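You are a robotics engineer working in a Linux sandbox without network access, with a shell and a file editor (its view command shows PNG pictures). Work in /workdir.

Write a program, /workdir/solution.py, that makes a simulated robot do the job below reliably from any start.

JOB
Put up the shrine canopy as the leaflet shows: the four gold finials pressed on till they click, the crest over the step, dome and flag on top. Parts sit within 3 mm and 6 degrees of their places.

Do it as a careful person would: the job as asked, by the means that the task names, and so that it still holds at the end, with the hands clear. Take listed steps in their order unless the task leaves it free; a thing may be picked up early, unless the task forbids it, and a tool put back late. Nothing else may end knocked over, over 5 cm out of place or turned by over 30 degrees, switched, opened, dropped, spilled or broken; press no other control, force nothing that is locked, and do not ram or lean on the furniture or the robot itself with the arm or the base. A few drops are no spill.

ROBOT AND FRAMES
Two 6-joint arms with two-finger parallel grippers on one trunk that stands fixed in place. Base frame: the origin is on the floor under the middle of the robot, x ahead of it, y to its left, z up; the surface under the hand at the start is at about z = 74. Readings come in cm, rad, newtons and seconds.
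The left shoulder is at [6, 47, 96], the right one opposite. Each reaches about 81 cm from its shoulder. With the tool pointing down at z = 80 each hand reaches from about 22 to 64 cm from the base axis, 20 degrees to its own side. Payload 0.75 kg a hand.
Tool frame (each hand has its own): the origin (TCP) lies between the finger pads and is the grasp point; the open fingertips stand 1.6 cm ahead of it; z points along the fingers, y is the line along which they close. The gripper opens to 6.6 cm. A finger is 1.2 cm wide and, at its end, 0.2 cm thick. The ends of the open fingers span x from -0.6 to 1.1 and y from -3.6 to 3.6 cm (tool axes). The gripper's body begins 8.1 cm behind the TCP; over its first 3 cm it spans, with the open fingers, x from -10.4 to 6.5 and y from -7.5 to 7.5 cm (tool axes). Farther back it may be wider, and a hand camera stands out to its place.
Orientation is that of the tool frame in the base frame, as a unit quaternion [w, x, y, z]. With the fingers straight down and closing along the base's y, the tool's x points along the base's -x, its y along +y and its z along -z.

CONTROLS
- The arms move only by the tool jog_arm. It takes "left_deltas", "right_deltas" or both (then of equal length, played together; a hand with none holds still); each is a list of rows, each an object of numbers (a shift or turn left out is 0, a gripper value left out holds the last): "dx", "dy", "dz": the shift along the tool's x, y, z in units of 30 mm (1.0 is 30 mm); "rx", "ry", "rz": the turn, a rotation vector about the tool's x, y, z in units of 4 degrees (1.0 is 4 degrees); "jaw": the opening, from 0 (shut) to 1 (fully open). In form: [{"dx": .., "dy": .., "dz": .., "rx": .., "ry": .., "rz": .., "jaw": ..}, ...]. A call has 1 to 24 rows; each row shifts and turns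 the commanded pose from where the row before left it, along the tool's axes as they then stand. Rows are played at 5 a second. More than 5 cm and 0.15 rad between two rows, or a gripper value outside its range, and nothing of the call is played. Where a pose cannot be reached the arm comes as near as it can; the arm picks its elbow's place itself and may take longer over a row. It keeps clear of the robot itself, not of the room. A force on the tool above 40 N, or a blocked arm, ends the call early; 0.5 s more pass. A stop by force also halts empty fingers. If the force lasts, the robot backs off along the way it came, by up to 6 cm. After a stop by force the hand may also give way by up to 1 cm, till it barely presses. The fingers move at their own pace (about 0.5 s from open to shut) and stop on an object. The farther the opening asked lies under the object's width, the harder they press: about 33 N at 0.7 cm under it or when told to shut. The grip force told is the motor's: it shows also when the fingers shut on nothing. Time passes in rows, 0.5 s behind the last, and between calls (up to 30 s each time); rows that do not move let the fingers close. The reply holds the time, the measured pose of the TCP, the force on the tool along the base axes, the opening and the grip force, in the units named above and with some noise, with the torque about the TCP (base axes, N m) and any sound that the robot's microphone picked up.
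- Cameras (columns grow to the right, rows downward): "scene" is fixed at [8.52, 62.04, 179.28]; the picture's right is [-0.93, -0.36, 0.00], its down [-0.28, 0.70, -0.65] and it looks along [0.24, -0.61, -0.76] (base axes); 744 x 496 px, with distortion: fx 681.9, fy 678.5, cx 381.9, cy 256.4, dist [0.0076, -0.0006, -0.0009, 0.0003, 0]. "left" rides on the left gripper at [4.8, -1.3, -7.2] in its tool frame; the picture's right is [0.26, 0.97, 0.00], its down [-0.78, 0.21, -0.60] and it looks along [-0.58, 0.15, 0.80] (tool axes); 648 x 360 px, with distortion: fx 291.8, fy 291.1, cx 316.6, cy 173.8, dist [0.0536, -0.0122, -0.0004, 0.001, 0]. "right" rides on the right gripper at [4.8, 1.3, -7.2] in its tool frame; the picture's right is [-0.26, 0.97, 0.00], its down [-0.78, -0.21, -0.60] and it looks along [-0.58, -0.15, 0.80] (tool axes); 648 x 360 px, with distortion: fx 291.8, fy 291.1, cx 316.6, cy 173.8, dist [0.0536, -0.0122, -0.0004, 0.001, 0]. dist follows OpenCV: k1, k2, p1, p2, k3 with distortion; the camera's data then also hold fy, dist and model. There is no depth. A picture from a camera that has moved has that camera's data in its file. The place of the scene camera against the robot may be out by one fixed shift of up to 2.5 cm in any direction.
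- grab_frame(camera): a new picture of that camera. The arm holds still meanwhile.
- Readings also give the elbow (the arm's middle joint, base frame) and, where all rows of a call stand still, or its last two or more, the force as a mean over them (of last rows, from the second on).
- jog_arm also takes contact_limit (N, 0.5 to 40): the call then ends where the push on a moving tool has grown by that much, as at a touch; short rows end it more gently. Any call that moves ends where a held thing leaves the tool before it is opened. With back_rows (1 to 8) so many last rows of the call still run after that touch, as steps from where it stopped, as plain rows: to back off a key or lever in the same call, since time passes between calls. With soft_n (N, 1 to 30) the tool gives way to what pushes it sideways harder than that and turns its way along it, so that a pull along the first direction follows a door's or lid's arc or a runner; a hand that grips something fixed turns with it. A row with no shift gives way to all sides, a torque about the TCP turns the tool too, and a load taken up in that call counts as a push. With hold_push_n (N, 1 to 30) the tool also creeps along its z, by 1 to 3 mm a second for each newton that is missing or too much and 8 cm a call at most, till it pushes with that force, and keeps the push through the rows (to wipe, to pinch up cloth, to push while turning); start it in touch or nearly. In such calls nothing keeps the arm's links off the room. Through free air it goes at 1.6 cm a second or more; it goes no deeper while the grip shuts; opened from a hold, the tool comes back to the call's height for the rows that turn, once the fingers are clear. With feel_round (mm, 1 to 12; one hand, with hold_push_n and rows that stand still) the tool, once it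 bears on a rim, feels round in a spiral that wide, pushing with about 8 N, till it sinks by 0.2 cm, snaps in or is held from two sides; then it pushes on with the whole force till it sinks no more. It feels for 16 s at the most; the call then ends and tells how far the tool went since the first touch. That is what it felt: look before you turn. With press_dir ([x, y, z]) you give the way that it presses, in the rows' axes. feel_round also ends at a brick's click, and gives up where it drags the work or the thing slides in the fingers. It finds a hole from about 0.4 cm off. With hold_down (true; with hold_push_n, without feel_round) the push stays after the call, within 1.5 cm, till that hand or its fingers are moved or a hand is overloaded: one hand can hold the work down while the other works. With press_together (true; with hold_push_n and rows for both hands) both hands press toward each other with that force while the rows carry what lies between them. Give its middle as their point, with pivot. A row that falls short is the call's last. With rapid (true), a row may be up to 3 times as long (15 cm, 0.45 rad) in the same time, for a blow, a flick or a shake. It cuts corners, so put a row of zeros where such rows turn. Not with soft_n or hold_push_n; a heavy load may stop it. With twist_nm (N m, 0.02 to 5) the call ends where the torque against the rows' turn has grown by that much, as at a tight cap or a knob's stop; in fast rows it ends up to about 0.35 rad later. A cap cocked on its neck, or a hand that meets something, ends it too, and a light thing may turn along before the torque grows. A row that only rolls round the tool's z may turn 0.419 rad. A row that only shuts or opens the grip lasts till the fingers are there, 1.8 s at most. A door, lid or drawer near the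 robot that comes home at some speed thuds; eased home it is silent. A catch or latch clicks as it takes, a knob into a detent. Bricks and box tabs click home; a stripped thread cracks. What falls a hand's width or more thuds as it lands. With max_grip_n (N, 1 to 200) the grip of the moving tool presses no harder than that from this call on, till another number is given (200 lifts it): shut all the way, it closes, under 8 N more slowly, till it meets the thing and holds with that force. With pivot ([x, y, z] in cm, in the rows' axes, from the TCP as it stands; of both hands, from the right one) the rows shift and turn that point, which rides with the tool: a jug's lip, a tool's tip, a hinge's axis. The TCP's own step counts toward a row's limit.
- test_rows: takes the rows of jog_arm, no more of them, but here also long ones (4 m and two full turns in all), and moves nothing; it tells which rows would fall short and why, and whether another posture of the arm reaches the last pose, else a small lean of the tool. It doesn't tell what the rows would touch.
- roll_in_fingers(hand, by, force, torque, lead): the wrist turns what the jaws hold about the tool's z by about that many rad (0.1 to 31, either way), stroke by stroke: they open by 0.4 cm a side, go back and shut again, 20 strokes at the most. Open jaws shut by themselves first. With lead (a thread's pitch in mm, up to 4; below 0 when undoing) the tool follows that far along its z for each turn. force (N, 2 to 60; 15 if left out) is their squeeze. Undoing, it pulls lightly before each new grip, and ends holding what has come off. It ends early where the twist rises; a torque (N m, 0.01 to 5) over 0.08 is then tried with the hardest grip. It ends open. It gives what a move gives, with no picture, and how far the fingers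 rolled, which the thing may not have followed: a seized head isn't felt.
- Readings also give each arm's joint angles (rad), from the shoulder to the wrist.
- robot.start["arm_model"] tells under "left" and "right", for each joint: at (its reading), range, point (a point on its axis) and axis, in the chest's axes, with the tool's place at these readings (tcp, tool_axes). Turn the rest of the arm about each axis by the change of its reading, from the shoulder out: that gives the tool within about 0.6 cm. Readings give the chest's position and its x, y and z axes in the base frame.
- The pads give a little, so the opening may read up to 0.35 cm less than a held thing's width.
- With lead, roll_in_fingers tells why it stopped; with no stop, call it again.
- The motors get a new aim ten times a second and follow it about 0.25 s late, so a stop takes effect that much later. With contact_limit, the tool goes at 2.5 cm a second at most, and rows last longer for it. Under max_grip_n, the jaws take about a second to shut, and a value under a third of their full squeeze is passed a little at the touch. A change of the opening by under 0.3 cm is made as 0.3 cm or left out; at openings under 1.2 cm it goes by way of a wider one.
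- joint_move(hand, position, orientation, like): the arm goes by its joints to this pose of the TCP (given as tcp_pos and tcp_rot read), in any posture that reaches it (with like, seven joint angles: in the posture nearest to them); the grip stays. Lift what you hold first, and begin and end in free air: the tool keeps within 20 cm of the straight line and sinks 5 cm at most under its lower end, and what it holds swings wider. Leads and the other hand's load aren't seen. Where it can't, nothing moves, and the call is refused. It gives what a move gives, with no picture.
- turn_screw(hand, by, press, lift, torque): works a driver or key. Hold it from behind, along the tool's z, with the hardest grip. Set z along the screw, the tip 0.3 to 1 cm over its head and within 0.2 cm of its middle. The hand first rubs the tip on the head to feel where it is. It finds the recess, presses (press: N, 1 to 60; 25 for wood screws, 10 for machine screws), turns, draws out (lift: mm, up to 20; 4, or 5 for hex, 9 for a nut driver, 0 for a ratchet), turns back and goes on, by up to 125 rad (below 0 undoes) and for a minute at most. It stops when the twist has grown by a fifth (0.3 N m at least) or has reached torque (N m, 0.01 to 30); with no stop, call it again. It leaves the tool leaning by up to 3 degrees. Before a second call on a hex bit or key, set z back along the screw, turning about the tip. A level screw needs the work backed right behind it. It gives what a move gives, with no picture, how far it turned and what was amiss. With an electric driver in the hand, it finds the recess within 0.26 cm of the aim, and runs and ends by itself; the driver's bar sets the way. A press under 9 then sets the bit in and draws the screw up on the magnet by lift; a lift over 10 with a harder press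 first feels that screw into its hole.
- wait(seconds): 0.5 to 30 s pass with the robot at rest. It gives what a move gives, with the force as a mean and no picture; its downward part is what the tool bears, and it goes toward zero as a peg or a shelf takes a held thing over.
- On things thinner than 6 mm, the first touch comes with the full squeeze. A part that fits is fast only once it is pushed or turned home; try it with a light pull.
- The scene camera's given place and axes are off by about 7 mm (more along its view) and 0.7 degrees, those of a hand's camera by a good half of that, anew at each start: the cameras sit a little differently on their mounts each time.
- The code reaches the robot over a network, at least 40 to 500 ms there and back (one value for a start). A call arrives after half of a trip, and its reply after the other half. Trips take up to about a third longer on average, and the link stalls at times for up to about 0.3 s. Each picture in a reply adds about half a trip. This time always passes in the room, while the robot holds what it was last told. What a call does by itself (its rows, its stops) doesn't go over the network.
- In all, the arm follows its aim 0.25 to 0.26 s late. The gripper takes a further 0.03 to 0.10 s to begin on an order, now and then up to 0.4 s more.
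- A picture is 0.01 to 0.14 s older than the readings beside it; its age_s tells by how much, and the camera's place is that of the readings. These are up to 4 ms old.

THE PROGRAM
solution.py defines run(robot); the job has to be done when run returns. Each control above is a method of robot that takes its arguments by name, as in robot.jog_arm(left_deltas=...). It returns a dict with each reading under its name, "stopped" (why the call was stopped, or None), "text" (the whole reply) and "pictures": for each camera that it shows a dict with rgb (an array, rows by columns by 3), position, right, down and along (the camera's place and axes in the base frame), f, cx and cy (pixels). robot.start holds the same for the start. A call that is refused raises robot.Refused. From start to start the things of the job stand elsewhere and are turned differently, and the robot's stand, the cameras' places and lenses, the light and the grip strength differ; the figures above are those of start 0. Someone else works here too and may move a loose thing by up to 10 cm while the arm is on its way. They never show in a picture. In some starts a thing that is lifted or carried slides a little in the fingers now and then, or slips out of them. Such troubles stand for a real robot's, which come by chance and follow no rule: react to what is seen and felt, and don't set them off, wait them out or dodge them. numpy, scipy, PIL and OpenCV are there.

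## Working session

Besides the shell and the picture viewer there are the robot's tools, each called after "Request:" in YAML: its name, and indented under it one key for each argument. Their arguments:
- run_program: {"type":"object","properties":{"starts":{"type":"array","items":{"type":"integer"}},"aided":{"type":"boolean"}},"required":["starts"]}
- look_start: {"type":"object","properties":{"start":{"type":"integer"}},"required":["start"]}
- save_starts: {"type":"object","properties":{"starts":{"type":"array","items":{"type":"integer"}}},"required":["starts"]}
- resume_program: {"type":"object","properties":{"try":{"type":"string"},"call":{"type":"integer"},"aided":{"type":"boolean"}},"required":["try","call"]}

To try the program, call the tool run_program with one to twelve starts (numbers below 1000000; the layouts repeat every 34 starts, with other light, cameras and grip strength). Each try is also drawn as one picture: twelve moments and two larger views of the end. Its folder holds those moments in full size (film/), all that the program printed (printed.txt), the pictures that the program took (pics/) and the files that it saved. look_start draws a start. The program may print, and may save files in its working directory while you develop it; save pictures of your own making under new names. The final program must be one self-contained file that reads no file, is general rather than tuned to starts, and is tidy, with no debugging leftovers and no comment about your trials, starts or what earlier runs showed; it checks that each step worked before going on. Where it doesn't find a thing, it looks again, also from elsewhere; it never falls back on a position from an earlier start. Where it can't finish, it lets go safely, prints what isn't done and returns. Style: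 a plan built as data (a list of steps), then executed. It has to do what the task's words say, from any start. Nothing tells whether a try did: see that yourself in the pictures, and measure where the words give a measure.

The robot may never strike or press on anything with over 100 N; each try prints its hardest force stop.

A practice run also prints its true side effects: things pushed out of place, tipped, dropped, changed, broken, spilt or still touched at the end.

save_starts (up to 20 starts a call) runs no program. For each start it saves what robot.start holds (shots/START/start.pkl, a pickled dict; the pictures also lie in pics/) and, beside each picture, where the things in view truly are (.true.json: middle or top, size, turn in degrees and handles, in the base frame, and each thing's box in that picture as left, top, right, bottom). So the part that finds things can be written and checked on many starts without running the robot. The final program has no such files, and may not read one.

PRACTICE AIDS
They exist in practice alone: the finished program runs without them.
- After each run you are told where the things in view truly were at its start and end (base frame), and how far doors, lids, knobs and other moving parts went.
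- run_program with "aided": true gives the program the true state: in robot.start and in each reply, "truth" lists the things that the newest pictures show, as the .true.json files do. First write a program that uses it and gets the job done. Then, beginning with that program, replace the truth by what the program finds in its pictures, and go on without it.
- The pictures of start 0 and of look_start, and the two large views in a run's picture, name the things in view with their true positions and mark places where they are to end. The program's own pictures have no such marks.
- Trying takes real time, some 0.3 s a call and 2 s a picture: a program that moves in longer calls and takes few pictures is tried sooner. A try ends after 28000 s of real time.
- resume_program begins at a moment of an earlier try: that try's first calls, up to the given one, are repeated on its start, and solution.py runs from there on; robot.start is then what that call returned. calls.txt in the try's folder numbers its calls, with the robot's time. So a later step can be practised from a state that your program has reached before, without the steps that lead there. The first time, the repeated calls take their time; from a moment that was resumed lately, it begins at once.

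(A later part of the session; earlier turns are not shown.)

```bash
cd /workdir; cat src/00_head.py src/10_maths.py src/20_shapes.py
```

```text
"""Put up the shrine canopy with two arms and their hand cameras.

The program keeps a model of the table: every part as a few convex pieces, and a
Kalman filter over their poses and the errors of both arms, fed by the edges in each
picture. Grasps, hand-overs and paths are planned in that model. The job itself is the
list PLAN at the end of the file. Lengths are in cm, angles in rad unless noted.
"""
from contextlib import suppress
from dataclasses import dataclass
from functools import cache
from itertools import product

import cv2
import numpy as np
from numpy.linalg import inv, norm
from scipy.sparse.csgraph import dijkstra
from scipy.spatial.transform import Rotation

cv2.setNumThreads(1)
RNG = np.random.default_rng(0)
DEG = np.pi / 180
TABLE = 74.0
HANDS = ("left", "right")
OTHER = {"left": "right", "right": "left"}


class Trouble(Exception):
    """A step did not go as planned; it may be tried again."""


# ---------------------------------------------------------------- poses and kinematics

def turn(axis, angle):
    """Pose(s) turned about a coordinate axis (0, 1, 2 for x, y, z)."""
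    angle = np.asarray(angle, float)
    i, j = (axis + 1) % 3, (axis + 2) % 3
    pose = np.tile(np.eye(4), angle.shape + (1, 1))
    pose[..., i, i] = pose[..., j, j] = np.cos(angle)
    pose[..., j, i] = np.sin(angle)
    pose[..., i, j] = -np.sin(angle)
    return pose


def shift(x, y=None, z=None):
    """Pose(s) shifted by a vector, or by three coordinates."""
    vector = np.asarray(x, float) if y is None else np.stack(np.broadcast_arrays(x, y, z), -1)
    pose = np.tile(np.eye(4), vector.shape[:-1] + (1, 1))
    pose[..., :3, 3] = vector
    return pose


def from_twist(twist):
    pose = shift(twist[:3])
    pose[:3, :3] = Rotation.from_rotvec(twist[3:]).as_matrix()
    return pose


def to_twist(pose):
    return np.r_[pose[:3, 3], Rotation.from_matrix(pose[:3, :3]).as_rotvec()]


def apply(pose, points):
    """Points (n, 3) moved by a pose, or by each of a stack of poses."""
    return np.asarray(points) @ pose[..., :3, :3].swapaxes(-1, -2) + pose[..., None, :3, 3]


def adjoint(pose):
    """Maps a twist in the pose's own frame to the same twist in the outer frame."""
    rot, out = pose[:3, :3], np.zeros((6, 6))
    out[:3, :3] = out[3:, 3:] = rot
    out[:3, 3:] = np.cross(pose[:3, 3], rot.T).T
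    return out


def unit(vector):
    return vector / (norm(vector, axis=-1, keepdims=True) + 1e-12)


def wrap(angle):
    return (angle + np.pi) % (2 * np.pi) - np.pi


def heading(vector):
    return np.arctan2(vector[..., 1], vector[..., 0])


def lean_of(pose):
    return np.arccos(np.clip(pose[..., 2, 2], -1, 1))


SHOULDER = {"left": np.array([6.0, 47.0, 96.0]), "right": np.array([6.0, -47.0, 96.0])}
MIRROR = {"left": np.array([-1, 1, 1, -1, 1, -1]), "right": np.ones(6)}
JOINT_AXES = (2, 1, 1, 2, 1, 2)
UPPER_ARM, FOREARM, HAND_LENGTH = np.array([5.955, 0.0, 30.0]), 30.0, 19.974
JOINT_LOW = np.array([-3.05, -1.81, 0.2, -3.05, -1.83, -3.05])
JOINT_HIGH = np.array([3.05, 1.22, 3.1, 3.05, 2.19, 3.05])


def links(hand, joints):
    """Frames of the six joints, and last that of the tool, for joint angles (..., 6)."""
    joints = np.asarray(joints) * MIRROR[hand]
    steps = (SHOULDER[hand], (0, 0, 0), UPPER_ARM, (0, 0, FOREARM), (0, 0, 0), (0, 0, 0))
    frames, frame = [], np.eye(4)
    for k, (step, axis) in enumerate(zip(steps, JOINT_AXES)):
        frame = frame @ shift(step) @ turn(axis, joints[..., k])
        frames.append(frame)
    return frames + [frame @ shift(0, 0, HAND_LENGTH)]


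def forward(hand, joints):
    return links(hand, joints)[-1]


def jacobian(hand, joints):
    """Twist of the tool, in its own frame, for each joint's turn."""
    frames = links(hand, joints)
    back = inv(frames[-1])
    columns = [adjoint(back @ frame)[:, 3 + axis] for frame, axis in zip(frames, JOINT_AXES)]
    return np.array(columns).T * MIRROR[hand]


def inverse(hand, tool, flip=False):
    """Joint angles (elbow up) for tool poses, and the reach that is left to the wrist."""
    wrist = tool[..., :3, 3] - HAND_LENGTH * tool[..., :3, 2] - SHOULDER[hand]
    upper, crook = norm(UPPER_ARM), np.arctan2(UPPER_ARM[0], UPPER_ARM[2])
    span = norm(wrist, axis=-1)
    bend = np.arccos(np.clip((span ** 2 - upper ** 2 - FOREARM ** 2) / (2 * upper * FOREARM), -1, 1))
    waist = heading(wrist)
    pitch = (np.arctan2(norm(wrist[..., :2], axis=-1), wrist[..., 2]) - crook
             - np.arctan2(FOREARM * np.sin(bend), upper + FOREARM * np.cos(bend)))
    rest = turn(1, -pitch - bend - crook) @ turn(2, -waist) @ tool
    roll, nod = heading(rest[..., :3, 2]), lean_of(rest)
    spin = np.arctan2(rest[..., 2, 1], -rest[..., 2, 0])
    half = np.where(flip, np.pi, 0.0)
    joints = [waist, pitch, bend + crook, wrap(roll + half), np.where(flip, -nod, nod), wrap(spin + half)]
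    return np.stack(joints, -1) * MIRROR[hand], upper + FOREARM - span


# ---------------------------------------------------------------- shapes of the things

ANY, RED, ORANGE, YELLOW, GREEN, BLUE, WOOD, WHITE, DARK, ROBOT = range(10)
SIDES = 20


@dataclass
class Piece:
    """A convex piece between two polygons.

    Its kind tells which edges show: all ("flat"), rims and outline ("round"), only the
    upper polygon ("print", which has no bulk) or none ("blank").
    """
    lower: np.ndarray
    upper: np.ndarray
    colour: int
    kind: str = "flat"

    def hull(self):
        """The two polygons, with a cone widened to a cylinder."""
        if self.kind != "round":
            return self.lower, self.upper
        radius = max(self.lower[0, 0], self.upper[0, 0])
        return ring(radius, self.lower[0, 2]), ring(radius, self.upper[0, 2])


def ring(radius, z, x=0.0, y=0.0):
    angle = np.arange(SIDES) * 2 * np.pi / SIDES
    return np.c_[x + 1.005 * radius * np.cos(angle), y + 1.005 * radius * np.sin(angle), np.full(SIDES, z)]


def square(x0, x1, y0, y1, z):
    return np.array([(x0, y0, z), (x1, y0, z), (x1, y1, z), (x0, y1, z)], float)


def box(x0, x1, y0, y1, z0, z1, colour, kind="flat"):
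    return [Piece(square(x0, x1, y0, y1, z0), square(x0, x1, y0, y1, z1), colour, kind)]


def lathe(start, *steps):
    """Turned body from a start (radius, z) and steps (radius, z, colour)."""
    points = [start] + [step[:2] for step in steps]
    return [Piece(ring(*a), ring(*b), step[2], "round")
            for a, b, step in zip(points, points[1:], steps) if b[1] > a[1]]


def plate(outline, colour, half=0.3, kind="flat"):
    """Upright plate with a convex outline of (x, z) points."""
    faces = [np.array([(x, y, z) for x, z in outline], float) for y in (half, -half)]
    return [Piece(*faces, colour, kind)]


def mirrored(half):
    return list(half) + [(-x, z) for x, z in reversed(half) if x]


def spot(x, y, z, radius, colour=DARK):
    return [Piece(ring(radius, z, x, y), ring(radius, z + 0.004, x, y), colour, "print")]


def slot(x, y, z, length, width):
    return box(x - length / 2, x + length / 2, y - width / 2, y + width / 2, z, z + 0.004, DARK, "print")


def moved(pieces, pose):
    return [Piece(apply(pose, p.lower), apply(pose, p.upper), p.colour, p.kind) for p in pieces]


def planes_of(a, b):
    """Outward normals and offsets of the sides, then of the two ends, padded to one length."""
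    caps = [np.cross(c, np.roll(c, -1, 0)).sum(0) for c in (a, b)]
    normals = unit(np.vstack([np.cross(np.roll(a + b, -1, 0) - a - b, b - a), caps]))
    anchors = np.vstack([a, a[0], b[0]])
    normals *= np.sign(((anchors - (a + b).mean(0) / 2) * normals).sum(1))[:, None]
    return np.c_[normals, (normals * anchors).sum(1)][np.minimum(np.arange(SIDES + 2), len(a) + 1)]


def ball_round(points):
    middle = (points.min(0) + points.max(0)) / 2
    return np.r_[middle, norm(points - middle, axis=1).max()]


class Shape:
    """Pieces made ready for ray casts, distance tests and edge tracking."""

    def __init__(self, pieces):
        self.pieces = pieces
        self.corners = np.vstack([np.vstack([p.lower, p.upper]) for p in pieces])
        self.colours = np.array([p.colour for p in pieces])
        self.solid = np.array([p.kind != "print" for p in pieces])
        self.planes = np.array([planes_of(p.lower, p.upper) for p in pieces])
        self.hulls = np.array([planes_of(*p.hull()) for p in pieces])
        self.balls = np.array([ball_round(np.vstack(p.hull())) for p in pieces])
        marks = [np.zeros((0, 9))]
        for k, piece in enumerate(pieces):
            a, b, n = piece.lower, piece.upper, len(piece.lower)
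            along_a, along_b = np.roll(a, -1, 0) - a, np.roll(b, -1, 0) - b
            edges = [(b[i], along_b[i], i, n + 1, 0) for i in range(n) if piece.kind != "blank"]
            if piece.kind in ("flat", "round"):
                edges += [(a[i], along_a[i], i, n, 0) for i in range(n)]
                edges += [(a[i], b[i] - a[i], i, (i - 1) % n, piece.kind == "round") for i in range(n)]
            for start, along, one, two, smooth in edges:
                count = int(np.clip(norm(along) / 0.4, 1, 30))
                points = start + np.outer((np.arange(count) + 0.5) / count, along)
                rest = [*unit(along), k * (SIDES + 2) + one, k * (SIDES + 2) + two, smooth]
                marks.append(np.c_[points, np.tile(rest, (count, 1))])
        marks = np.vstack(marks)
        self.points, self.tangents = marks[:, :3], marks[:, 3:6]
        self.faces, self.smooth = marks[:, 6:8].astype(int), marks[:, 8] > 0
        self.middle, self.radius = ball_round(self.corners)[:3], ball_round(self.corners)[3]


# Parts have their origin where they seat, x to the right, y to the back and z up.
CORNERS = [(-7.4, 5.9), (7.4, 5.9), (-7.4, -5.9), (7.4, -5.9)]
TRAY_TOP, PLINTH_TOP, PILLAR_TOP, ROOF_TOP, HUB_TOP, DOME_TOP = 2.0, 2.8, 12.0, 1.0, 3.4, 5.0
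UPRIGHT = turn(0, 90 * DEG)
LEAFLET_FACE = turn(0, 62 * DEG)

SHAPES = {name: Shape(pieces) for name, pieces in {
    "plinth": box(-9.5, 9.5, -8, 8, 0, PLINTH_TOP - 0.01, ANY)
    + box(-9.5, 9.5, -8, 8, PLINTH_TOP - 0.01, PLINTH_TOP, RED)
    + box(-3.5, 3.5, -9.8, -8, 0, 1.4, YELLOW)
    + [p for x, y in CORNERS for p in spot(x, y, PLINTH_TOP, 0.64)]
    + slot(0, 5.9, PLINTH_TOP, 10.08, 0.68)
    + slot(-7.4, 0, PLINTH_TOP, 0.68, 6.48) + slot(7.4, 0, PLINTH_TOP, 0.68, 6.48)
    + [Piece(ring(3.2, PLINTH_TOP), ring(3.2, PLINTH_TOP + 0.004), ANY, "blank")],
    "roof": box(-9.5, 9.5, -8, 8, 0, ROOF_TOP - 0.01, ANY)
    + box(-9.5, 9.5, -8, 8, ROOF_TOP - 0.01, ROOF_TOP, RED)
    + lathe((3.3, ROOF_TOP), (3.3, 1.3, GREEN), (2.5, 1.5, GREEN), (2.5, HUB_TOP, YELLOW))
    + [p for x, y in CORNERS for p in spot(x, y, ROOF_TOP, 0.44)]
    + slot(0, -6.8, ROOF_TOP, 4.08, 0.68) + spot(0, 0, HUB_TOP, 0.84),
    "screen": plate(mirrored([(6, 0)] + [(6 * np.cos(a), 8.2 + 2.6 * np.sin(a))
                                         for a in np.arange(5) * 18 * DEG] + [(0, 10.8)]), BLUE)
    + plate(mirrored([(5, -1.4), (5, 0)]), BLUE)
    + [Piece(*(apply(shift(0, y, 5.4) @ UPRIGHT, ring(3.9, 0)) for y in (-0.3, -0.304)), ANY, "blank")]
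    + moved(spot(0, 0, 0.305, 0.48, RED), shift(0, 0, 5.4) @ UPRIGHT),
    "railing": plate(mirrored([(4.4, 2.6), (4.4, 3.8)]), WHITE) + plate(mirrored([(4.4, 0), (4.4, 0.8)]), WHITE)
    + plate(mirrored([(3.2, -1.4), (3.2, 0)]), WHITE) + plate(mirrored([(4.15, 0.8), (4.15, 2.6)]), ANY, 0.25, "blank"),
    "crest": plate(mirrored([(4.2, 0), (4.2, 1.0), (3.2, 2.0), (2.2, 2.1)]), YELLOW)
    + plate(mirrored([(2.2, 2.1), (1.3, 3.3), (0, 4.2)]), YELLOW) + plate(mirrored([(2, -1), (2, 0)]), YELLOW),
    "pillar": lathe((0.45, -1.4), (0.6, -1.25, GREEN), (0.6, 0, GREEN), (1.1, 0, GREEN), (1.1, 1.2, GREEN),
                    (0.85, 1.55, YELLOW), (1.1, 1.95, YELLOW), (1.05, 2.7, RED), (0.75, 3.55, RED),
                    (0.95, 3.9, YELLOW), (0.84, 4.25, YELLOW), (0.82, 9.5, GREEN), (0.97, 9.8, YELLOW),
                    (0.75, 10.1, YELLOW), (0.9, 10.7, RED), (1.1, 11.3, GREEN), (1.1, PILLAR_TOP, GREEN),
                    (0.4, PILLAR_TOP, YELLOW), (0.4, 14.0, YELLOW), (0.22, 14.2, YELLOW)),
    "finial": lathe((0.95, 0), *[(r, z, YELLOW) for r, z in (
        (0.95, 0.3), (0.75, 0.45), (1.05, 0.9), (1.05, 1.75), (0.45, 2.3), (0.65, 2.5), (0.05, 3.4))]),
    "dome": lathe((0.65, -1.2), (0.8, -1.05, YELLOW), (0.8, 0, YELLOW), (2.3, 0, YELLOW), (2.3, 0.3, YELLOW),
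                  (2.65, 0.9, WHITE), (2.72, 1.7, WHITE), (2.5, 2.6, WHITE), (1.9, 3.4, WHITE), (1.2, 4.0, WHITE),
                  (0.75, 4.4, YELLOW), (0.9, 4.75, YELLOW), (0.9, DOME_TOP, YELLOW)) + spot(0, 0, DOME_TOP, 0.3),
    "flag": lathe((0.26, -1.4), (0.26, 0, YELLOW), (0.65, 0, ORANGE), (0.65, 1.6, ORANGE),
                  (0.26, 1.6, YELLOW), (0.26, 5.5, YELLOW))
    + plate([(0.2, 2.5), (3.3, 2.4), (1.9, 3.5), (0.2, 3.9)], ORANGE, 0.06)
    + plate([(0.2, 3.9), (1.9, 3.5), (2.8, 3.75), (0.2, 5.2)], ORANGE, 0.06),
    "tray": box(-12, 12, -14, 14, 0, TRAY_TOP, WOOD),
    "leaflet": moved(box(-21, 21, 0, 32, -0.3, 0, WHITE, "blank")
                     + box(8.6, 16.4, 2.1, 8.8, 0, 0.01, RED, "print"), LEAFLET_FACE),
}.items()}

TURNED = ("pillar", "finial", "dome")

# Where the parts come in the two trays, relative to the tray's top.
PARTS_TRAY = ([("screen", 0, 11)] + [("railing", x, -3.5) for x in (-6, 6)]
              + [(name, x, y) for name, y in (("pillar", 4), ("finial", -10.5)) for x in (-8.4, -2.8, 2.8, 8.4)])
ROOF_TRAY = [("roof", 0, 5), ("crest", 6.6, -9.5)]

# The gripper in the tool frame; the finger is the one at +y, with the jaws shut.
FINGER = ([Piece(square(-0.6, 0.65, 0, 0.25, 1.6), square(-3.1, 2.3, 0.1, 2.65, -4.5), ROBOT, "blank")]
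          + box(-3.1, 2.5, 0.1, 2.65, -7.5, -4.5, ROBOT, "blank"))
FINGERS = [Shape(FINGER), Shape(moved(FINGER, np.diag([1.0, -1.0, 1.0, 1.0])))]
PALM = Shape([p for sides in ((-3.3, 1.8, -7.5, 7.5, -10, -7.5), (-10.4, -3.3, -2.3, 2.3, -14, -9.3),
                              (-3.8, 3.4, -3.2, 3.2, -23, -10), (1.8, 6.5, -2.6, 2.6, -9.3, -6.8))
              for p in box(*sides, ROBOT, "blank")])
ARM = Shape(box(-2.6, 2.6, -2.6, 2.6, -FOREARM, 0, ROBOT, "blank"))
```

```bash
cd /workdir; cat src/30_vision.py src/40_world.py
```

```text
# ---------------------------------------------------------------- pictures

def colour_table():
    """For each RGB value (32 levels a channel), how well it fits each colour class."""
    levels = (np.indices((32, 32, 32)).reshape(3, -1).T * 8 + 4).astype(np.float32) / 255
    hue, sat, val = cv2.cvtColor(levels[None], cv2.COLOR_RGB2HSV)[0].T

    def above(value, edge, soft):
        return np.clip((value - edge) / soft + 0.5, 0, 1)

    def hues(low, high, soft=6):
        off = np.abs((hue - (low + high) / 2 + 180) % 360 - 180)
        return above(-off, (low - high) / 2, soft)

    table = np.ones((10, len(hue)), np.float32)
    table[RED] = hues(-22, 13) * above(sat, 0.16, 0.1) * above(val, 0.33, 0.15)
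    table[ORANGE] = hues(12, 36) * above(sat, 0.5, 0.15) * above(val, 0.45, 0.15)
    table[YELLOW] = hues(33, 68) * above(sat, 0.3, 0.15) * above(val, 0.25, 0.1)
    table[GREEN] = hues(80, 170, 15) * above(sat, 0.14, 0.1) * above(val, 0.1, 0.06)
    table[BLUE] = hues(200, 255, 15) * above(sat, 0.25, 0.15) * above(val, 0.14, 0.08)
    table[WOOD] = hues(13, 38) * above(sat, 0.2, 0.1) * above(-sat, -0.66, 0.1) * above(val, 0.2, 0.1)
    table[WHITE] = above(-sat, -0.24, 0.12) * above(val, 0.36, 0.1)
    table[DARK] = above(-val, -0.62, 0.2)
    table[ROBOT] = above(-val, -0.33, 0.1) * above(-sat * val, -0.09, 0.05)
    return table


COLOUR_TABLE = colour_table()


def colour_code(rgb):
    level = np.minimum(rgb, 255).astype(np.int32) >> 3
    return level[..., 0] << 10 | level[..., 1] << 5 | level[..., 2]


class Lens:
    """Projection of a hand camera, and its given place in the tool frame."""

    def __init__(self, picture, tool):
        self.focal = np.array([picture["f"], picture.get("fy", picture["f"])])
        self.centre = np.array([picture["cx"], picture["cy"]])
        self.dist = np.array(picture.get("dist", np.zeros(5)), float)
        self.size = np.array(picture["rgb"].shape[1::-1])
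        self.mount = inv(tool) @ camera_pose(picture)

    def project(self, points):
        flat = np.clip(points[..., :2] / np.maximum(points[..., 2:], 1e-3), -1.6, 1.6)
        x, y = flat[..., 0], flat[..., 1]
        r2, (k1, k2, p1, p2) = x * x + y * y, self.dist[:4]
        gain = 1 + k1 * r2 + k2 * r2 * r2 + 2 * p1 * y + 2 * p2 * x
        return np.stack([x * gain + p2 * r2, y * gain + p1 * r2], -1) * self.focal + self.centre

    def rays(self, pixels):
        """Directions, scaled to a depth of 1."""
        rays = np.c_[(pixels - self.centre) / self.focal, np.ones(len(pixels))]
        for _ in range(4):
            rays[:, :2] += (pixels - self.project(rays)) / self.focal
        return rays

    def inside(self, pixels, border=4):
        return ((pixels > border) & (pixels < self.size - 1 - border)).all(-1)


def camera_pose(picture):
    left, _, right = np.linalg.svd(np.array([picture["right"], picture["down"], picture["along"]], float).T)
    pose = shift(picture["position"])
    pose[:3, :3] = left @ right
    return pose


class View:
    """A picture, with its colour cast taken out by the grey that it shows."""

    def __init__(self, hand, lens, rgb):
        self.hand, self.lens = hand, lens
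        some = rgb[::4, ::4].reshape(-1, 3).astype(np.float32)
        top, low = some.max(1), some.min(1)
        grey = some[(top - low < 0.24 * top) & (low > 80) & (top < 235)]
        gain = np.ones(3, np.float32)
        if len(grey) > 300:
            gain = np.median(grey.mean(1, keepdims=True) / grey, axis=0)
        self.image = rgb.astype(np.float32) * gain
        self.codes = colour_code(cv2.blur(self.image, (2, 2), anchor=(0, 0)))

    def sample(self, pixels):
        return cv2.remap(self.image, pixels.astype(np.float32), None, cv2.INTER_LINEAR,
                         borderMode=cv2.BORDER_REPLICATE)

    def find_edges(self, pixels, normals, sides, reach):
        """Offsets along the normals to edges between the expected colours; NaN if none."""
        steps = np.arange(-2 * int(reach.max() + 4), 2 * int(reach.max() + 4) + 1) / 2
        line = pixels[:, None] + steps[:, None] * normals[:, None]
        along = normals[:, None, ::-1] * (0.8, -0.8)
        profile = (self.sample(line - along) + self.sample(line) + self.sample(line + along)) / 3
        codes, offsets = colour_code(profile), steps[4:-4]
        contrast = norm(profile[:, 6:-2] - profile[:, 2:-6], axis=2)
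        fit = np.ones(contrast.shape, np.float32)
        for colour, here, there in ((sides[:, :1], codes[:, :-8], codes[:, 8:]),
                                    (sides[:, 1:], codes[:, 8:], codes[:, :-8])):
            fit *= COLOUR_TABLE[np.where(colour == ROBOT, ANY, colour), here]
            fit *= 1 - np.isin(colour, (RED, YELLOW, GREEN, BLUE)) * 0.8 * COLOUR_TABLE[colour, there]
            fit *= 1 - np.isin(colour, (ANY, WHITE)) * COLOUR_TABLE[ROBOT, here]
        nearness = np.exp(-0.5 * (offsets / reach[:, None]) ** 2) * (np.abs(offsets) <= reach[:, None])
        best, rows = (contrast * fit * nearness).argmax(1), np.arange(len(pixels))
        window = profile[rows[:, None], best[:, None] + np.arange(9)]
        step = window[:, -1] - window[:, 0]
        share = ((window - window[:, :1]) * step[:, None]).sum(2) / ((step * step).sum(1, keepdims=True) + 1e-6)
        fine = 1.75 - 0.5 * share[:, 1:-1].sum(1)
        good = (contrast[rows, best] > 10) & (fit[rows, best] > 0.15) & (np.abs(fine) < 1.0)
        return np.where(good, offsets[best] + fine, np.nan)


class Scene:
    """Placed shapes, pooled for ray casts from the origin or, as hulls, for distance tests."""

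    def __init__(self, placed, hulls=False):
        planes, balls = [], []
        for shape, pose in placed:
            own = shape.hulls if hulls else shape.planes
            normals = own[..., :3] @ pose[:3, :3].T
            planes.append(np.dstack([normals, own[..., 3] + normals @ pose[:3, 3]]))
            balls.append(np.c_[apply(pose, shape.balls[:, :3]), shape.balls[:, 3]])
        self.planes, self.balls = np.vstack(planes).astype(np.float32), np.vstack(balls).astype(np.float32)
        self.colours = np.concatenate([shape.colours for shape, _ in placed])
        self.solid = np.concatenate([shape.solid for shape, _ in placed])
        self.owners = np.concatenate([np.full(len(shape.colours), k) for k, (shape, _) in enumerate(placed)])

    def cast(self, rays):
        """For each ray: its multiple at the first hit, the colour there and whose it is."""
        rays = rays.astype(np.float32)
        gap = (self.balls[:, :3] ** 2).sum(1) - self.balls[:, 3] ** 2
        ray, piece = np.nonzero(unit(rays) @ self.balls[:, :3].T >= np.where(gap > 0, np.sqrt(np.abs(gap)), -1e3))
        planes = self.planes[piece]
        slope = np.einsum("pfk,pk->pf", planes[..., :3], rays[ray]) + 1e-12
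        cross = planes[..., 3] / slope
        enter, leave = np.where(slope < 0, cross, -np.inf).max(1), np.where(slope > 0, cross, np.inf).min(1)
        hits = np.nonzero((enter < leave) & (enter > 0))[0]
        hits = hits[np.argsort(-enter[hits])]
        depth, colour, owner = np.full(len(rays), np.inf), np.zeros(len(rays), int), np.full(len(rays), -1)
        depth[ray[hits]], colour[ray[hits]] = enter[hits], self.colours[piece[hits]]
        owner[ray[hits]] = self.owners[piece[hits]]
        return depth, colour, owner

    def room(self, balls, limit=3.0):
        """Least distance from each set of balls (..., n, 4) to the shapes, up to a limit."""
        flat = balls.reshape(-1, 4).astype(np.float32)
        out = np.full(len(flat), limit, np.float32)
        low, high = flat[:, :3].min(0), flat[:, :3].max(0)
        apart = norm(self.balls[:, :3] - np.clip(self.balls[:, :3], low, high), axis=1)
        for owner in np.unique(self.owners[self.solid & (apart < self.balls[:, 3] + flat[:, 3].max() + limit)]):
            mine = np.nonzero(self.solid & (self.owners == owner))[0]
            middle = self.balls[mine, :3].mean(0)
            extent = (norm(self.balls[mine, :3] - middle, axis=1) + self.balls[mine, 3]).max()
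            near = np.nonzero(norm(flat[:, :3] - middle, axis=1) < extent + flat[:, 3] + limit)[0]
            some = flat[near]
            for k in mine:
                close = np.nonzero(((some[:, :3] - self.balls[k, :3]) ** 2).sum(1)
                                   < (some[:, 3] + self.balls[k, 3] + limit) ** 2)[0]
                beyond = self.planes[k, :, :3] @ some[close, :3].T - self.planes[k, :, 3:]
                out[near[close]] = np.minimum(out[near[close]], beyond.max(0, initial=-np.inf) - some[close, 3])
        return out.reshape(balls.shape[:-1]).min(-1)


@dataclass
class Edges:
    """Edge points that a picture should show, in the frames of their things."""
    owners: np.ndarray
    points: np.ndarray
    tangents: np.ndarray
    sides: np.ndarray

    def drawn(self, lens, placed):
        """Their pixels, their normals there, and how far a twist of its thing moves each along that."""
        poses = np.array([pose for _, pose in placed])[self.owners]
        rot = poses[:, :3, :3]
        points = np.einsum("nij,nj->ni", rot, self.points) + poses[:, :3, 3]
        normals = edge_normals(lens, points, np.einsum("nij,nj->ni", rot, self.tangents))
        pixels = lens.project(points)
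        slope = np.stack([((lens.project(points + 0.01 * rot[:, :, k]) - pixels) * normals).sum(1)
                          for k in range(3)], 1) / 0.01
        return pixels, normals, np.c_[slope, np.cross(self.points, slope)]


def edge_normals(lens, points, tangents):
    along = unit(lens.project(points + 0.01 * tangents) - lens.project(points))
    return along[:, ::-1] * (1, -1)


def visible_edges(lens, placed, tracked):
    """Edges of the first `tracked` shapes, which are placed in the camera's frame."""
    found = []
    for k, (shape, pose) in enumerate(placed[:tracked]):
        planes = shape.planes.reshape(-1, 4)
        front = (planes[:, :3] @ inv(pose)[:3, 3] > planes[:, 3])[shape.faces]
        keep = np.where(shape.smooth, front[:, 0] != front[:, 1], front.any(1))
        points, tangents = shape.points[keep], shape.tangents[keep]
        found.append(np.c_[np.full(len(points), k), points, tangents, apply(pose, points), tangents @ pose[:3, :3].T])
    found = np.vstack(found)
    found = found[(found[:, 9] > 2) & lens.inside(lens.project(found[:, 7:10]))]
    scene = Scene(placed)
    found = found[(1 - scene.cast(found[:, 7:10])[0]) * found[:, 9] < 0.06]
    cells = (lens.project(found[:, 7:10]) // 3).astype(int) @ (1, 1000)
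    found = found[np.unique(cells, return_index=True)[1]]
    normals = edge_normals(lens, found[:, 7:10], found[:, 10:13]) / lens.focal
    rays = (found[:, 7:10] / found[:, 9:10])[:, None] + np.c_[normals, np.zeros(len(found))][:, None] * np.array(
        [-2.4, -0.6, 0.6, 2.4])[:, None]
    depth, colour, owner = (a.reshape(-1, 4) for a in scene.cast(rays.reshape(-1, 3)))
    own = owner == found[:, :1]
    keep = (colour[:, 0] == colour[:, 1]) & (colour[:, 2] == colour[:, 3]) & (own[:, 0] == own[:, 1]) & (own[:, 2] == own[:, 3])
    keep &= (colour[:, 1] != colour[:, 2]) & (own & (colour != ANY)).any(1)
    keep &= ~(~own & (depth < found[:, 9:10] - 1.0)).any(1)
    return Edges(found[keep, 0].astype(int), found[keep, 1:4], found[keep, 4:7], colour[keep, 1:3])


# ---------------------------------------------------------------- the model of the table

def spread(xy, z, lean, yaw):
    """Standard deviations of a pose; the two angles are in degrees."""
    return np.array([xy, xy, z, lean * DEG, lean * DEG, yaw * DEG])


JOINT_SPREAD = np.array([1.0, 1.0, 1.2, 2.0, 2.5, 2.5]) * DEG
MOUNT_SPREAD = spread(0.35, 0.35, 0.35, 0.35)
WOBBLE_SPREAD = spread(0.07, 0.07, 0.12, 0.12)
MODEL_SPREAD = spread(0.012, 0.015, 0.1, 0.1)
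SEATED = spread(0.04, 0.03, 0.5, 0.6)


@dataclass(eq=False)
class Thing:
    """A body in the model. Its pose is relative to its parent: a thing, a hand or None."""
    name: str
    pose: np.ndarray
    parent: object
    index: int
    seen: tuple = (0, 0)
    done: bool = False

    @property
    def shape(self):
        return SHAPES[self.name]

    @property
    def state(self):
        return slice(self.index, self.index + 6)


class World:
    """Kalman filter over the arms' errors and the poses of all things.

    An arm's errors are its joint offsets, its camera's mount, and a small wobble of the
    tool that holds only near the posture in which it was measured.
    """

    def __init__(self, start):
        self.joints, self.gap = {}, {}
        self.read(start)
        self.lens = {h: Lens(start["pictures"][h], forward(h, self.joints[h])) for h in HANDS}
        self.errors = {h: np.zeros((3, 6)) for h in HANDS}
        self.measured_at = dict(self.joints)
        self.cov = np.diag(np.tile(np.r_[JOINT_SPREAD, MOUNT_SPREAD, WOBBLE_SPREAD], 2) ** 2)
        self.things = []

    def read(self, reply):
        """Take over a reply's readings; the tool's pose is read finer than the joints."""
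        for hand in HANDS:
            joints = np.delete(reply[f"{hand}_joint angles"], 2)
            tool = shift(reply[f"{hand}_tcp_pos"])
            tool[:3, :3] = Rotation.from_quat(np.roll(reply[f"{hand}_tcp_rot"], -1)).as_matrix()
            self.joints[hand] = self.refine(hand, joints, tool)
            self.gap[hand] = reply[f"{hand}_finger_gap"]

    @staticmethod
    def refine(hand, joints, tool):
        weight = 1 / spread(0.012, 0.012, 0.04, 0.04)
        matrix = np.vstack([jacobian(hand, joints) * weight[:, None], np.eye(6) / 0.0006])
        miss = to_twist(inv(forward(hand, joints)) @ tool) * weight
        return joints + np.linalg.lstsq(matrix, np.r_[miss, np.zeros(6)], rcond=None)[0]

    # -- poses

    def wobble_kept(self, hand):
        return np.exp(-norm(self.joints[hand] - self.measured_at[hand]) / 0.5)

    def tool(self, hand):
        offsets, _, wobble = self.errors[hand]
        return forward(hand, self.joints[hand] + offsets) @ from_twist(wobble * self.wobble_kept(hand))

    def mount(self, hand):
        return self.lens[hand].mount @ from_twist(self.errors[hand][1])

    def camera(self, hand):
        return self.tool(hand) @ self.mount(hand)

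    def pose(self, frame):
        if isinstance(frame, Thing):
            return self.pose(frame.parent) @ frame.pose
        return np.eye(4) if frame is None else self.tool(frame)

    def motion(self, frame):
        """Twist of a thing or tool, in the base frame, for each number of the state."""
        if isinstance(frame, Thing):
            matrix = self.motion(frame.parent)
            matrix[:, frame.state] = adjoint(self.pose(frame))
            return matrix
        matrix = np.zeros((6, len(self.cov)))
        if frame is not None:
            at, outer = 18 * HANDS.index(frame), adjoint(self.tool(frame))
            matrix[:, at:at + 6] = outer @ jacobian(frame, self.joints[frame] + self.errors[frame][0])
            matrix[:, at + 12:at + 18] = outer
        return matrix

    def doubt(self, thing, other, point=(0, 0, 0)):
        """Standard deviations, in the thing's axes, of one of its points against another frame."""
        matrix = adjoint(inv(self.pose(thing) @ shift(point))) @ (self.motion(thing) - self.motion(other))
        return np.sqrt(np.diag(matrix @ self.cov @ matrix.T))

    def family(self, frame):
        """A thing, or what a hand holds, with all that stands on it."""
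        members = [frame] if isinstance(frame, Thing) else []
        return members + [m for thing in self.things if thing.parent == frame for m in self.family(thing)]

    def robot_shapes(self, hand):
        tool, half = self.tool(hand), self.gap[hand] / 2
        return [(FINGERS[0], tool @ shift(0, half, 0)), (FINGERS[1], tool @ shift(0, -half, 0)), (PALM, tool),
                (ARM, links(hand, self.joints[hand] + self.errors[hand][0])[3])]

    def placed(self, things):
        return [(thing.shape, self.pose(thing)) for thing in things]

    # -- changes

    def add(self, name, pose, parent, sigma):
        thing = Thing(name, pose, parent, len(self.cov))
        self.cov = np.pad(self.cov, (0, 6))
        self.things.append(thing)
        self.put(thing, pose, parent, sigma)
        return thing

    def put(self, thing, pose, parent, sigma):
        """Forget where the thing was; sigma is in the parent's axes, and about the TCP in a hand."""
        thing.pose, thing.parent = pose, parent
        self.cov[thing.state] = self.cov[:, thing.state] = 0
        self.loosen(thing, sigma, self.pose(parent) @ shift(pose[:3, 3] * (parent not in HANDS)))

    def loosen(self, thing, sigma, frame=None):
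        """The thing may have moved by so much in a frame (its own by default)."""
        matrix = np.eye(6) if frame is None else adjoint(inv(self.pose(thing)) @ frame)
        self.cov[thing.state, thing.state] += matrix @ np.diag(sigma ** 2) @ matrix.T

    def attach(self, thing, parent):
        """From now on the thing moves with another parent."""
        self.settle_wobble()
        pose, change = self.pose(thing), np.eye(len(self.cov))
        change[thing.state] = adjoint(inv(pose)) @ (self.motion(thing) - self.motion(parent))
        self.cov = change @ self.cov @ change.T
        thing.pose, thing.parent = inv(self.pose(parent)) @ pose, parent

    def settle_wobble(self):
        for k, hand in enumerate(HANDS):
            kept, part = self.wobble_kept(hand), slice(18 * k + 12, 18 * k + 18)
            self.errors[hand][2] *= kept
            self.cov[part] *= kept
            self.cov[:, part] *= kept
            self.cov[part, part] += np.diag((1.01 - kept ** 2) * WOBBLE_SPREAD ** 2)
            self.measured_at[hand] = self.joints[hand]

    def snapshot(self):
        return {h: e.copy() for h, e in self.errors.items()}, {t: t.pose for t in self.things}, self.cov.copy()

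    def restore(self, snapshot, change=None):
        errors, poses, cov = snapshot
        self.cov = cov.copy()
        change = np.zeros(len(cov)) if change is None else change
        for k, hand in enumerate(HANDS):
            self.errors[hand] = errors[hand] + change[18 * k:18 * k + 18].reshape(3, 6)
        for thing, pose in poses.items():
            thing.pose = pose @ from_twist(change[thing.state])

    # -- measuring

    def in_camera(self, hand, things):
        """The things, and after them the robot, as shapes in the camera's frame."""
        back = inv(self.camera(hand))
        placed = self.placed(things) + self.robot_shapes(hand)[:2] + self.robot_shapes(OTHER[hand])
        return [(shape, back @ pose) for shape, pose in placed]

    def in_sight(self, hand):
        """The things that a camera may see, and how each moves against it with the state."""
        camera, at = self.camera(hand), 18 * HANDS.index(hand)
        middles = [apply(inv(camera) @ self.pose(t), [t.shape.middle])[0] for t in self.things]
        things = [t for t, m in zip(self.things, middles)
                  if (m[2] * np.array([1.2, 0.7]) + 1.6 * t.shape.radius > np.abs(m[:2])).all()]
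        eye = self.motion(hand)
        eye[:, at + 6:at + 12] = adjoint(camera)
        return things, [adjoint(inv(self.pose(t))) @ (self.motion(t) - eye) for t in things]

    def update(self, view, guesses=()):
        """Fit the model to a fresh picture. Things that don't match it are left out of the fit."""
        self.settle_wobble()
        prior, left_out = self.snapshot(), {}
        for _ in range(3):
            self.restore(prior)
            seen = self.fit(view, prior, left_out)
            wrong = {t: n for t, n in seen.items() if n[1] >= 8 and n[0] < 0.3 * n[1]}
            if not wrong:
                break
            left_out.update(wrong)
        for thing in self.things:
            thing.seen = {**seen, **left_out}.get(thing, (0, 0))

    def fit(self, view, prior, left_out):
        """Iterated update; returns (edge points matched, expected) for each thing in view."""
        lens, cov = view.lens, prior[2]
        things, maps = self.in_sight(view.hand)
        change, seen, drawn, limit = np.zeros(len(cov)), {}, None, 18.0
        while things:
            placed = self.in_camera(view.hand, things)
            where = lens.project(apply(np.array([pose for _, pose in placed]), [(0, 0, 0), (0, 0, 5), (4, 0, 0)]))
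            if drawn is None or np.abs(where - drawn)[:len(things)].max() > 2.5:
                edges, drawn = visible_edges(lens, placed, len(things)), where
            if not len(edges.owners):
                break
            pixels, normals, rows = edges.drawn(lens, placed)
            doubts = np.array([m @ cov @ m.T for m in maps])[edges.owners]
            reach = np.minimum(2 + 2.5 * np.sqrt(np.einsum("ni,nij,nj->n", rows, doubts, rows)), limit)
            offsets = view.find_edges(pixels, normals, edges.sides, reach)
            found, offsets = np.isfinite(offsets), np.nan_to_num(offsets)
            groups = [(k, np.nonzero(edges.owners == k)[0]) for k, t in enumerate(things) if t not in left_out]
            misses, before = offsets.copy(), change
            for scale in (2.0, 4.0, 5.0):
                weights = found / (np.maximum(0.5, reach / scale) ** 2 + misses ** 2)
                info, pull = np.zeros_like(cov), np.zeros(len(cov))
                for k, mine in groups:
                    own = rows[mine].T * weights[mine] @ rows[mine]
                    soften = maps[k].T @ inv(np.eye(6) + own * MODEL_SPREAD ** 2)
                    info += soften @ own @ maps[k]
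                    pull += soften @ (rows[mine].T @ (weights * offsets)[mine] + own @ maps[k] @ before)
                after = np.linalg.solve(np.eye(len(cov)) + cov @ info, cov)
                change = after @ pull
                steps = np.array([m @ (change - before) for m in maps])
                misses = offsets - (rows * steps[edges.owners]).sum(1)
            self.restore(prior, change)
            self.cov = (after + after.T) / 2
            seen = {things[k]: (int((found & (np.abs(misses) < 1.2))[mine].sum()), len(mine)) for k, mine in groups}
            if limit <= 2.5:
                break
            limit = max(2.5, 0.62 * reach.max())
        return seen

    def foresee(self, hand, joints, thing, other, point):
        """The doubt that would be left after a picture from another posture."""
        kept, now, measured_at = self.snapshot(), self.joints[hand], dict(self.measured_at)
        self.joints[hand] = joints - self.errors[hand][0]
        self.settle_wobble()
        things, maps = self.in_sight(hand)
        if thing in things:
            placed, info = self.in_camera(hand, things), np.zeros_like(self.cov)
            edges = visible_edges(self.lens[hand], placed, len(things))
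            rows = edges.drawn(self.lens[hand], placed)[2]
            for k, matrix in enumerate(maps):
                own = rows[edges.owners == k].T @ rows[edges.owners == k]
                info += matrix.T @ inv(np.eye(6) + own * MODEL_SPREAD ** 2) @ own @ matrix
            self.cov = np.linalg.solve(np.eye(len(info)) + self.cov @ info, self.cov)
        doubt = self.doubt(thing, other, point)
        self.joints[hand], self.measured_at = now, measured_at
        self.restore(kept)
        return doubt
```

```bash
cd /workdir; cat src/50_room.py src/60_rig.py
```

```text
# ---------------------------------------------------------------- free room and paths

def fill(piece, radius, across, deep, layers):
    """Balls along the faces of a four-sided piece, in layers given as shares of its height."""
    balls = []
    for share in layers:
        low, _, high, _ = piece.lower + share * (piece.upper - piece.lower)
        size = min(radius, 0.55 * (high - low)[:2].min() + 0.05)
        inset = np.minimum(0.85 * size, (high - low) / 2)
        balls += [[*(low + inset + (high - low - 2 * inset) * (x, y, 0)), size]
                  for x, y in product(np.linspace(0, 1, across), np.linspace(0, 1, deep))]
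    return np.array(balls)


FINGER_BALLS = np.vstack([fill(FINGER[0], 1.4, 3, 1, (0.03, 0.14, 0.27, 0.44, 0.65, 0.9)), fill(FINGER[1], 1.4, 3, 1, (0.45,))])
PALM_BALLS = np.vstack([fill(piece, *grid) for piece, grid in zip(PALM.pieces, (
    (0.7, 4, 7, (0.24, 0.76)), (1.5, 3, 2, (0.25, 0.75)), (2.5, 2, 2, (0.1, 0.35, 0.6, 0.85)), (1.4, 2, 2, (0.5,))))])
ARM_BALLS = np.array([(0, 0, -z, 3.4) for z in range(2, 32, 5)], float)


def carried(balls, pose):
    centres = apply(pose, balls[:, :3])
    return np.concatenate([centres, np.broadcast_to(balls[:, 3:], centres.shape[:-1] + (1,))], -1)


def hand_balls(gap):
    finger = FINGER_BALLS + (0, gap / 2, 0, 0)
    return np.vstack([finger, finger * (1, -1, 1, 1), PALM_BALLS])


def shape_balls(shape):
    cells = np.round(shape.points / max(1.0, shape.radius / 6)).astype(int)
    points = shape.points[np.unique(cells, axis=0, return_index=True)[1]]
    return np.c_[points, np.full(len(points), 0.3)]


def solve(hand, tools, near=None):
    """Joint angles for tool poses, and how awkward they are (infinite if out of reach)."""
    options, costs = [], []
    for flip in (False, True):
        joints, reach = inverse(hand, tools, flip)
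        spare = np.minimum(joints - JOINT_LOW, JOINT_HIGH - joints).min(-1)
        cost = (0.25 * joints[..., 3] ** 2 + 6 * np.maximum(0, 0.5 - np.abs(joints[..., 4])) + 0.05 * joints[..., 5] ** 2
                + 0.05 * np.maximum(0, 7 - reach) ** 2 + 5 * np.maximum(0, 0.25 - spare))
        if near is not None:
            cost = np.abs(joints - near).sum(-1)
        options.append(joints)
        costs.append(np.where((reach > (0.9 if near is None else 0.2)) & (spare > (0.07 if near is None else 0)), cost, np.inf))
    return np.where((costs[0] <= costs[1])[..., None], *options), np.minimum(*costs)


class Room:
    """The free room for one arm, with what it holds, among the table and some shapes."""

    def __init__(self, hand, placed, gap, load=()):
        self.hand, self.scene = hand, Scene(placed, hulls=True)
        self.balls = np.vstack([hand_balls(gap)] + [carried(shape_balls(shape), pose) for shape, pose in load])

    def at(self, joints, limit=2.5):
        frames = links(self.hand, joints)
        balls = np.concatenate([carried(self.balls, frames[-1]), carried(ARM_BALLS, frames[3])], -2)
        return np.minimum(self.scene.room(balls, limit), (balls[..., 2] - balls[..., 3]).min(-1) - TABLE + 0.25)

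    def passes(self, start, goal, margin, ends):
        """Whether the joint-linear move keeps a margin; it may be less close to tight ends."""
        count = int(np.abs(goal - start) @ (45, 45, 35, 15, 22, 10) / 1.6) + 2
        joints = start + np.linspace(0, 1, count)[:, None] * (goal - start)
        need = np.full(count, margin)
        for end, room in ends:
            need = np.minimum(need, room - 0.15 + 0.15 * np.abs(joints - end) @ (15, 15, 12, 5, 7, 3))
        return all((self.at(joints[part]) >= need[part]).all() for part in (slice(2, None, 5), slice(None)) if len(joints[part]))

    def path(self, start, goal):
        """Postures, up to the goal, between which joint-linear moves are free."""
        ends = list(zip((start, goal), self.at(np.array([start, goal]))))
        lifts = shift([(0, 0, 5), (0, 0, 10), (0, 0, 16)])
        nearby = []
        for end in (start, goal):
            tool = forward(self.hand, end)
            inward = shift(unit(SHOULDER[self.hand] - tool[:3, 3]) * (7, 7, 0))
            tools = np.concatenate([lifts @ tool, lifts @ inward @ tool, lifts @ tool @ shift(0, 0, -7)])
            joints, apart = solve(self.hand, tools, end)
            nearby.append(joints[apart < 2.5])
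        share = RNG.uniform(0, 1, (40, 1))
        middle = start + share * (goal - start) + RNG.normal((0, -0.4, -0.1, 0, 0, 0), (0.3, 0.3, 0.3, 0.3, 0.4, 0.5), (40, 6))
        vias = np.clip(np.vstack(nearby + [middle]), JOINT_LOW + 0.05, JOINT_HIGH - 0.05)
        nodes = np.vstack([start, goal, vias[self.at(vias) > 1.2]])
        for margin in (1.8, 0.8):
            lengths = np.abs(nodes[:, None] - nodes) @ (3, 3, 2, 1, 1, 0.5) + 0.5
            free = set()
            for _ in range(150):
                distance, before = dijkstra(np.where(np.isfinite(lengths), lengths, 0), indices=1, return_predecessors=True)
                if np.isinf(distance[0]):
                    break
                route = [0]
                while route[-1] != 1:
                    route.append(before[route[-1]])
                for a, b in zip(route, route[1:]):
                    if (a, b) not in free and not self.passes(nodes[a], nodes[b], margin, ends):
                        lengths[a, b] = lengths[b, a] = np.inf
                        break
                    free.add((a, b))
                else:
                    return nodes[route[1:]]
        raise Trouble(f"no free way for the {self.hand} arm")


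# ---------------------------------------------------------------- moving the arms

DOWN = np.diag([-1.0, 1.0, -1.0, 1.0])
HOME = {hand: inverse(hand, shift(SHOULDER[hand] + (20, 0, 12)) @ DOWN)[0] for hand in HANDS}
BASES = [(Shape(box(-16, 9, -11, 11, -24, -13, ROBOT, "blank") + box(-6, 6, -6, 6, -13, 6, ROBOT, "blank")),
          shift(SHOULDER[hand])) for hand in HANDS]
MASSES = ((1, 0.55 * UPPER_ARM, 0.8), (2, (0, 0, 12), 0.35), (3, (0, 0, -5), 0.45), (5, (0, 0, 8), 0.8))
FULL_GAP = 6.6


def friction_band(hand, joints):
    """Middle and half width of the band, beyond its aim, in which each joint comes to rest."""
    frames, torque = links(hand, joints), np.zeros(6)
    for link, centre, mass in MASSES:
        point = apply(frames[link], [centre])[0]
        for k in range(link + 1):
            torque[k] += np.cross(point - frames[k][:3, 3], (0, 0, -0.0981 * mass)) @ frames[k][:3, JOINT_AXES[k]]
    torque *= MIRROR[hand]
    middle = np.array([0, 2.5, 0, 0, 0, 0]) + torque * (0, 2.9, 1.5, 10, 9, 0)
    half = np.array([2.1, 8.6, 6.0, 2.5, 3.5, 2.0]) + np.abs(torque) * (0, 1.5, 0, 0, 0, 0)
    return middle / 1000, half / 1000


def row(step):
    twist = to_twist(step)
    return dict(zip(("dx", "dy", "dz", "rx", "ry", "rz"), (twist / np.repeat([3.0, 4 * DEG], 3)).tolist()))


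class Rig:
    """The robot's controls, in terms of true poses in the model."""

    def __init__(self, robot):
        self.robot, self.world = robot, World(robot.start)
        self.aim = dict(self.world.joints)

    def call(self, control, **arguments):
        try:
            reply = getattr(self.robot, control)(**arguments)
        except self.robot.Refused as refusal:
            raise Trouble(f"{control} was refused: {refusal}") from None
        self.world.read(reply)
        self.reply = reply
        if reply["stopped"]:
            self.aim = dict(self.world.joints)
            raise Trouble(f"{control} was stopped: {reply['stopped']}")
        return reply

    def posture(self, hand):
        return self.world.joints[hand] + self.world.errors[hand][0]

    def held(self, hand):
        return next((thing for thing in self.world.things if thing.parent == hand), None)

    def obstacles(self, hand, without=()):
        """All shapes but this arm's own, its load's, and those of some things."""
        world = self.world
        skipped = world.family(hand) + list(without)
        return world.placed([t for t in world.things if t not in skipped]) + world.robot_shapes(OTHER[hand]) + BASES

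    def room(self, hand):
        back = inv(self.world.tool(hand))
        load = [(shape, back @ pose) for shape, pose in self.world.placed(self.world.family(hand))]
        return Room(hand, self.obstacles(hand), self.world.gap[hand], load)

    def aims(self, hand, postures):
        """Aims that lead through true postures, each after one that takes up the joints' slack."""
        aims, before, aim = [], self.world.joints[hand], self.aim[hand]
        for joints in np.asarray(postures) - self.world.errors[hand][0]:
            middle, half = friction_band(hand, joints)
            way = np.clip((joints - before) / 0.004, -1, 1)
            lead = way * half - middle + (1 - np.abs(way)) * np.clip(aim - before + middle, -half, half)
            aims.append((before + lead, joints + lead))
            before, aim = joints, joints + lead
        return aims

    def swing(self, hand, aim):
        tool = forward(hand, aim)
        self.aim[hand] = aim
        self.call("joint_move", hand=hand, position=tool[:3, 3].tolist(), like=np.insert(aim, 2, 0).tolist(),
                  orientation=np.roll(Rotation.from_matrix(tool[:3, :3]).as_quat(), 1).tolist())

    def travel(self, hand, goal):
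        """Go to a posture on a free path."""
        for posture in self.room(hand).path(self.posture(hand), goal):
            start = self.posture(hand)
            tools = forward(hand, np.array([start, (start + posture) / 2, posture]))[:, :3, 3]
            bulge = tools[1] - (tools[0] + tools[2]) / 2
            parts = 1 + int(max(norm(bulge) / 9, -bulge[2] / 2.5))
            for part in range(1, parts + 1):
                self.swing(hand, self.aims(hand, [start + (posture - start) * part / parts])[0][1])
        self.rest()

    def park(self, hand):
        if np.abs(self.posture(hand) - HOME[hand]).max() > 0.15:
            self.travel(hand, HOME[hand])

    def rest(self):
        self.call("wait", seconds=0.5)

    def play(self, hand, aims, **options):
        """Jog through aims, and let the arm come to rest."""
        tools = forward(hand, np.array([self.aim[hand], *aims]))
        rows = [row(inv(a) @ b) for a, b in zip(tools, tools[1:])] + [{}]
        self.aim[hand] = aims[-1]
        for first in range(0, len(rows), 24):
            self.call("jog_arm", **{f"{hand}_deltas": rows[first:first + 24]}, **options)

    def glide(self, hand, goal, step=1.0, pivot=(0, 0, 0)):
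        """Take the tool straight to a pose nearby; a turn is about a point in its frame."""
        now, lever = self.world.tool(hand), shift(pivot)
        twist = to_twist(inv(now @ lever) @ goal @ lever)
        count = int(max(norm(twist[:3]), norm(twist[3:]) * 20) / step) + 1
        model = inv(now) @ forward(hand, self.posture(hand))
        postures = [self.posture(hand)]
        for share in np.arange(1, count + 1) / count:
            joints, apart = solve(hand, now @ lever @ from_twist(share * twist) @ inv(lever) @ model, postures[-1])
            if apart > 1.2:
                raise Trouble(f"the {hand} arm cannot follow a straight line there")
            postures.append(joints)
        pairs = self.aims(hand, postures[1:])
        self.play(hand, [pairs[0][0]] + [aim for _, aim in pairs])

    def nudge(self, hand, step):
        """Shift the aim without turning it, which disturbs the arm least."""
        count = int(norm(step) / 0.4) + 1
        tools = shift(np.outer(np.arange(1, count + 1) / count, step)) @ forward(hand, self.aim[hand])
        aims, apart = solve(hand, tools, self.aim[hand])
        if apart.max() > 1.2:
            raise Trouble(f"the {hand} arm cannot reach on")
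        self.play(hand, aims)

    def jaws(self, hand, gap):
        self.call("jog_arm", **{f"{hand}_deltas": [{"jaw": float(np.clip(gap / FULL_GAP, 0, 1))}, {}]})

    def picture(self, hand):
        world = self.world
        picture = self.robot.grab_frame(camera=hand)["pictures"][hand]
        tool = camera_pose(picture) @ inv(world.lens[hand].mount)
        world.joints[hand] = world.refine(hand, world.joints[hand], tool)
        return View(hand, world.lens[hand], picture["rgb"])

    def look(self, *hands):
        for hand in hands:
            self.world.update(self.picture(hand))

    def viewpoints(self, hand, target, distances):
        """Free postures that show a point from different sides, and how awkward each is."""
        mount = self.world.mount(hand)
        turns = np.array([turn(2, way * DEG) @ turn(1, -tilt * DEG) @ DOWN @ turn(2, roll * DEG) for way, tilt, roll
                          in product(range(0, 360, 20), range(0, 106, 15), (-90, -45, 0, 45, 90, 160, 200))])
        tools = np.concatenate([shift(target) @ turns @ shift(-apply(mount, [(0, -0.15 * d, d)])[0]) for d in distances])
        joints, cost = solve(hand, tools)
        cost += 0.15 * np.abs(joints - self.posture(hand)).sum(1)
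        order = np.argsort(cost)[:min(400, np.isfinite(cost).sum())]
        if len(order):
            order = order[self.room(hand).at(joints[order]) > 2.0]
        sight = (tools[order] @ mount)[:, :3, 3] - target
        cells = np.c_[heading(sight) // 0.7, unit(sight)[:, 2] // 0.3, norm(sight, axis=1) // 7]
        best = order[np.sort(np.unique(cells, axis=0, return_index=True)[1])]
        return joints[best], cost[best]

    def watch(self, hand, thing, other, point=(0, 0, 0)):
        """Bring a camera to where it tells most about a point of a thing against another frame."""
        world = self.world
        target = apply(world.pose(thing), [(np.array(point) + thing.shape.middle) / 2])[0]
        postures, costs = self.viewpoints(hand, target, (16, 23, 32, 45))
        postures, costs = np.vstack([self.posture(hand), postures[:24]]), np.r_[0, costs[:24] + 1]
        kept = world.snapshot()
        world.loosen(thing, spread(0.2, 0.2, 2, 2))
        weights = (1, 1, 0.5, 3, 3, 0 if thing.name in TURNED else 4)
        doubts = [norm(world.foresee(hand, joints, thing, other, point) * weights) for joints in postures]
        world.restore(kept)
        for k in np.argsort(np.log(doubts) + 0.06 * costs)[:3]:
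            with suppress(Trouble):
                if k:
                    self.travel(hand, postures[k])
                return
```

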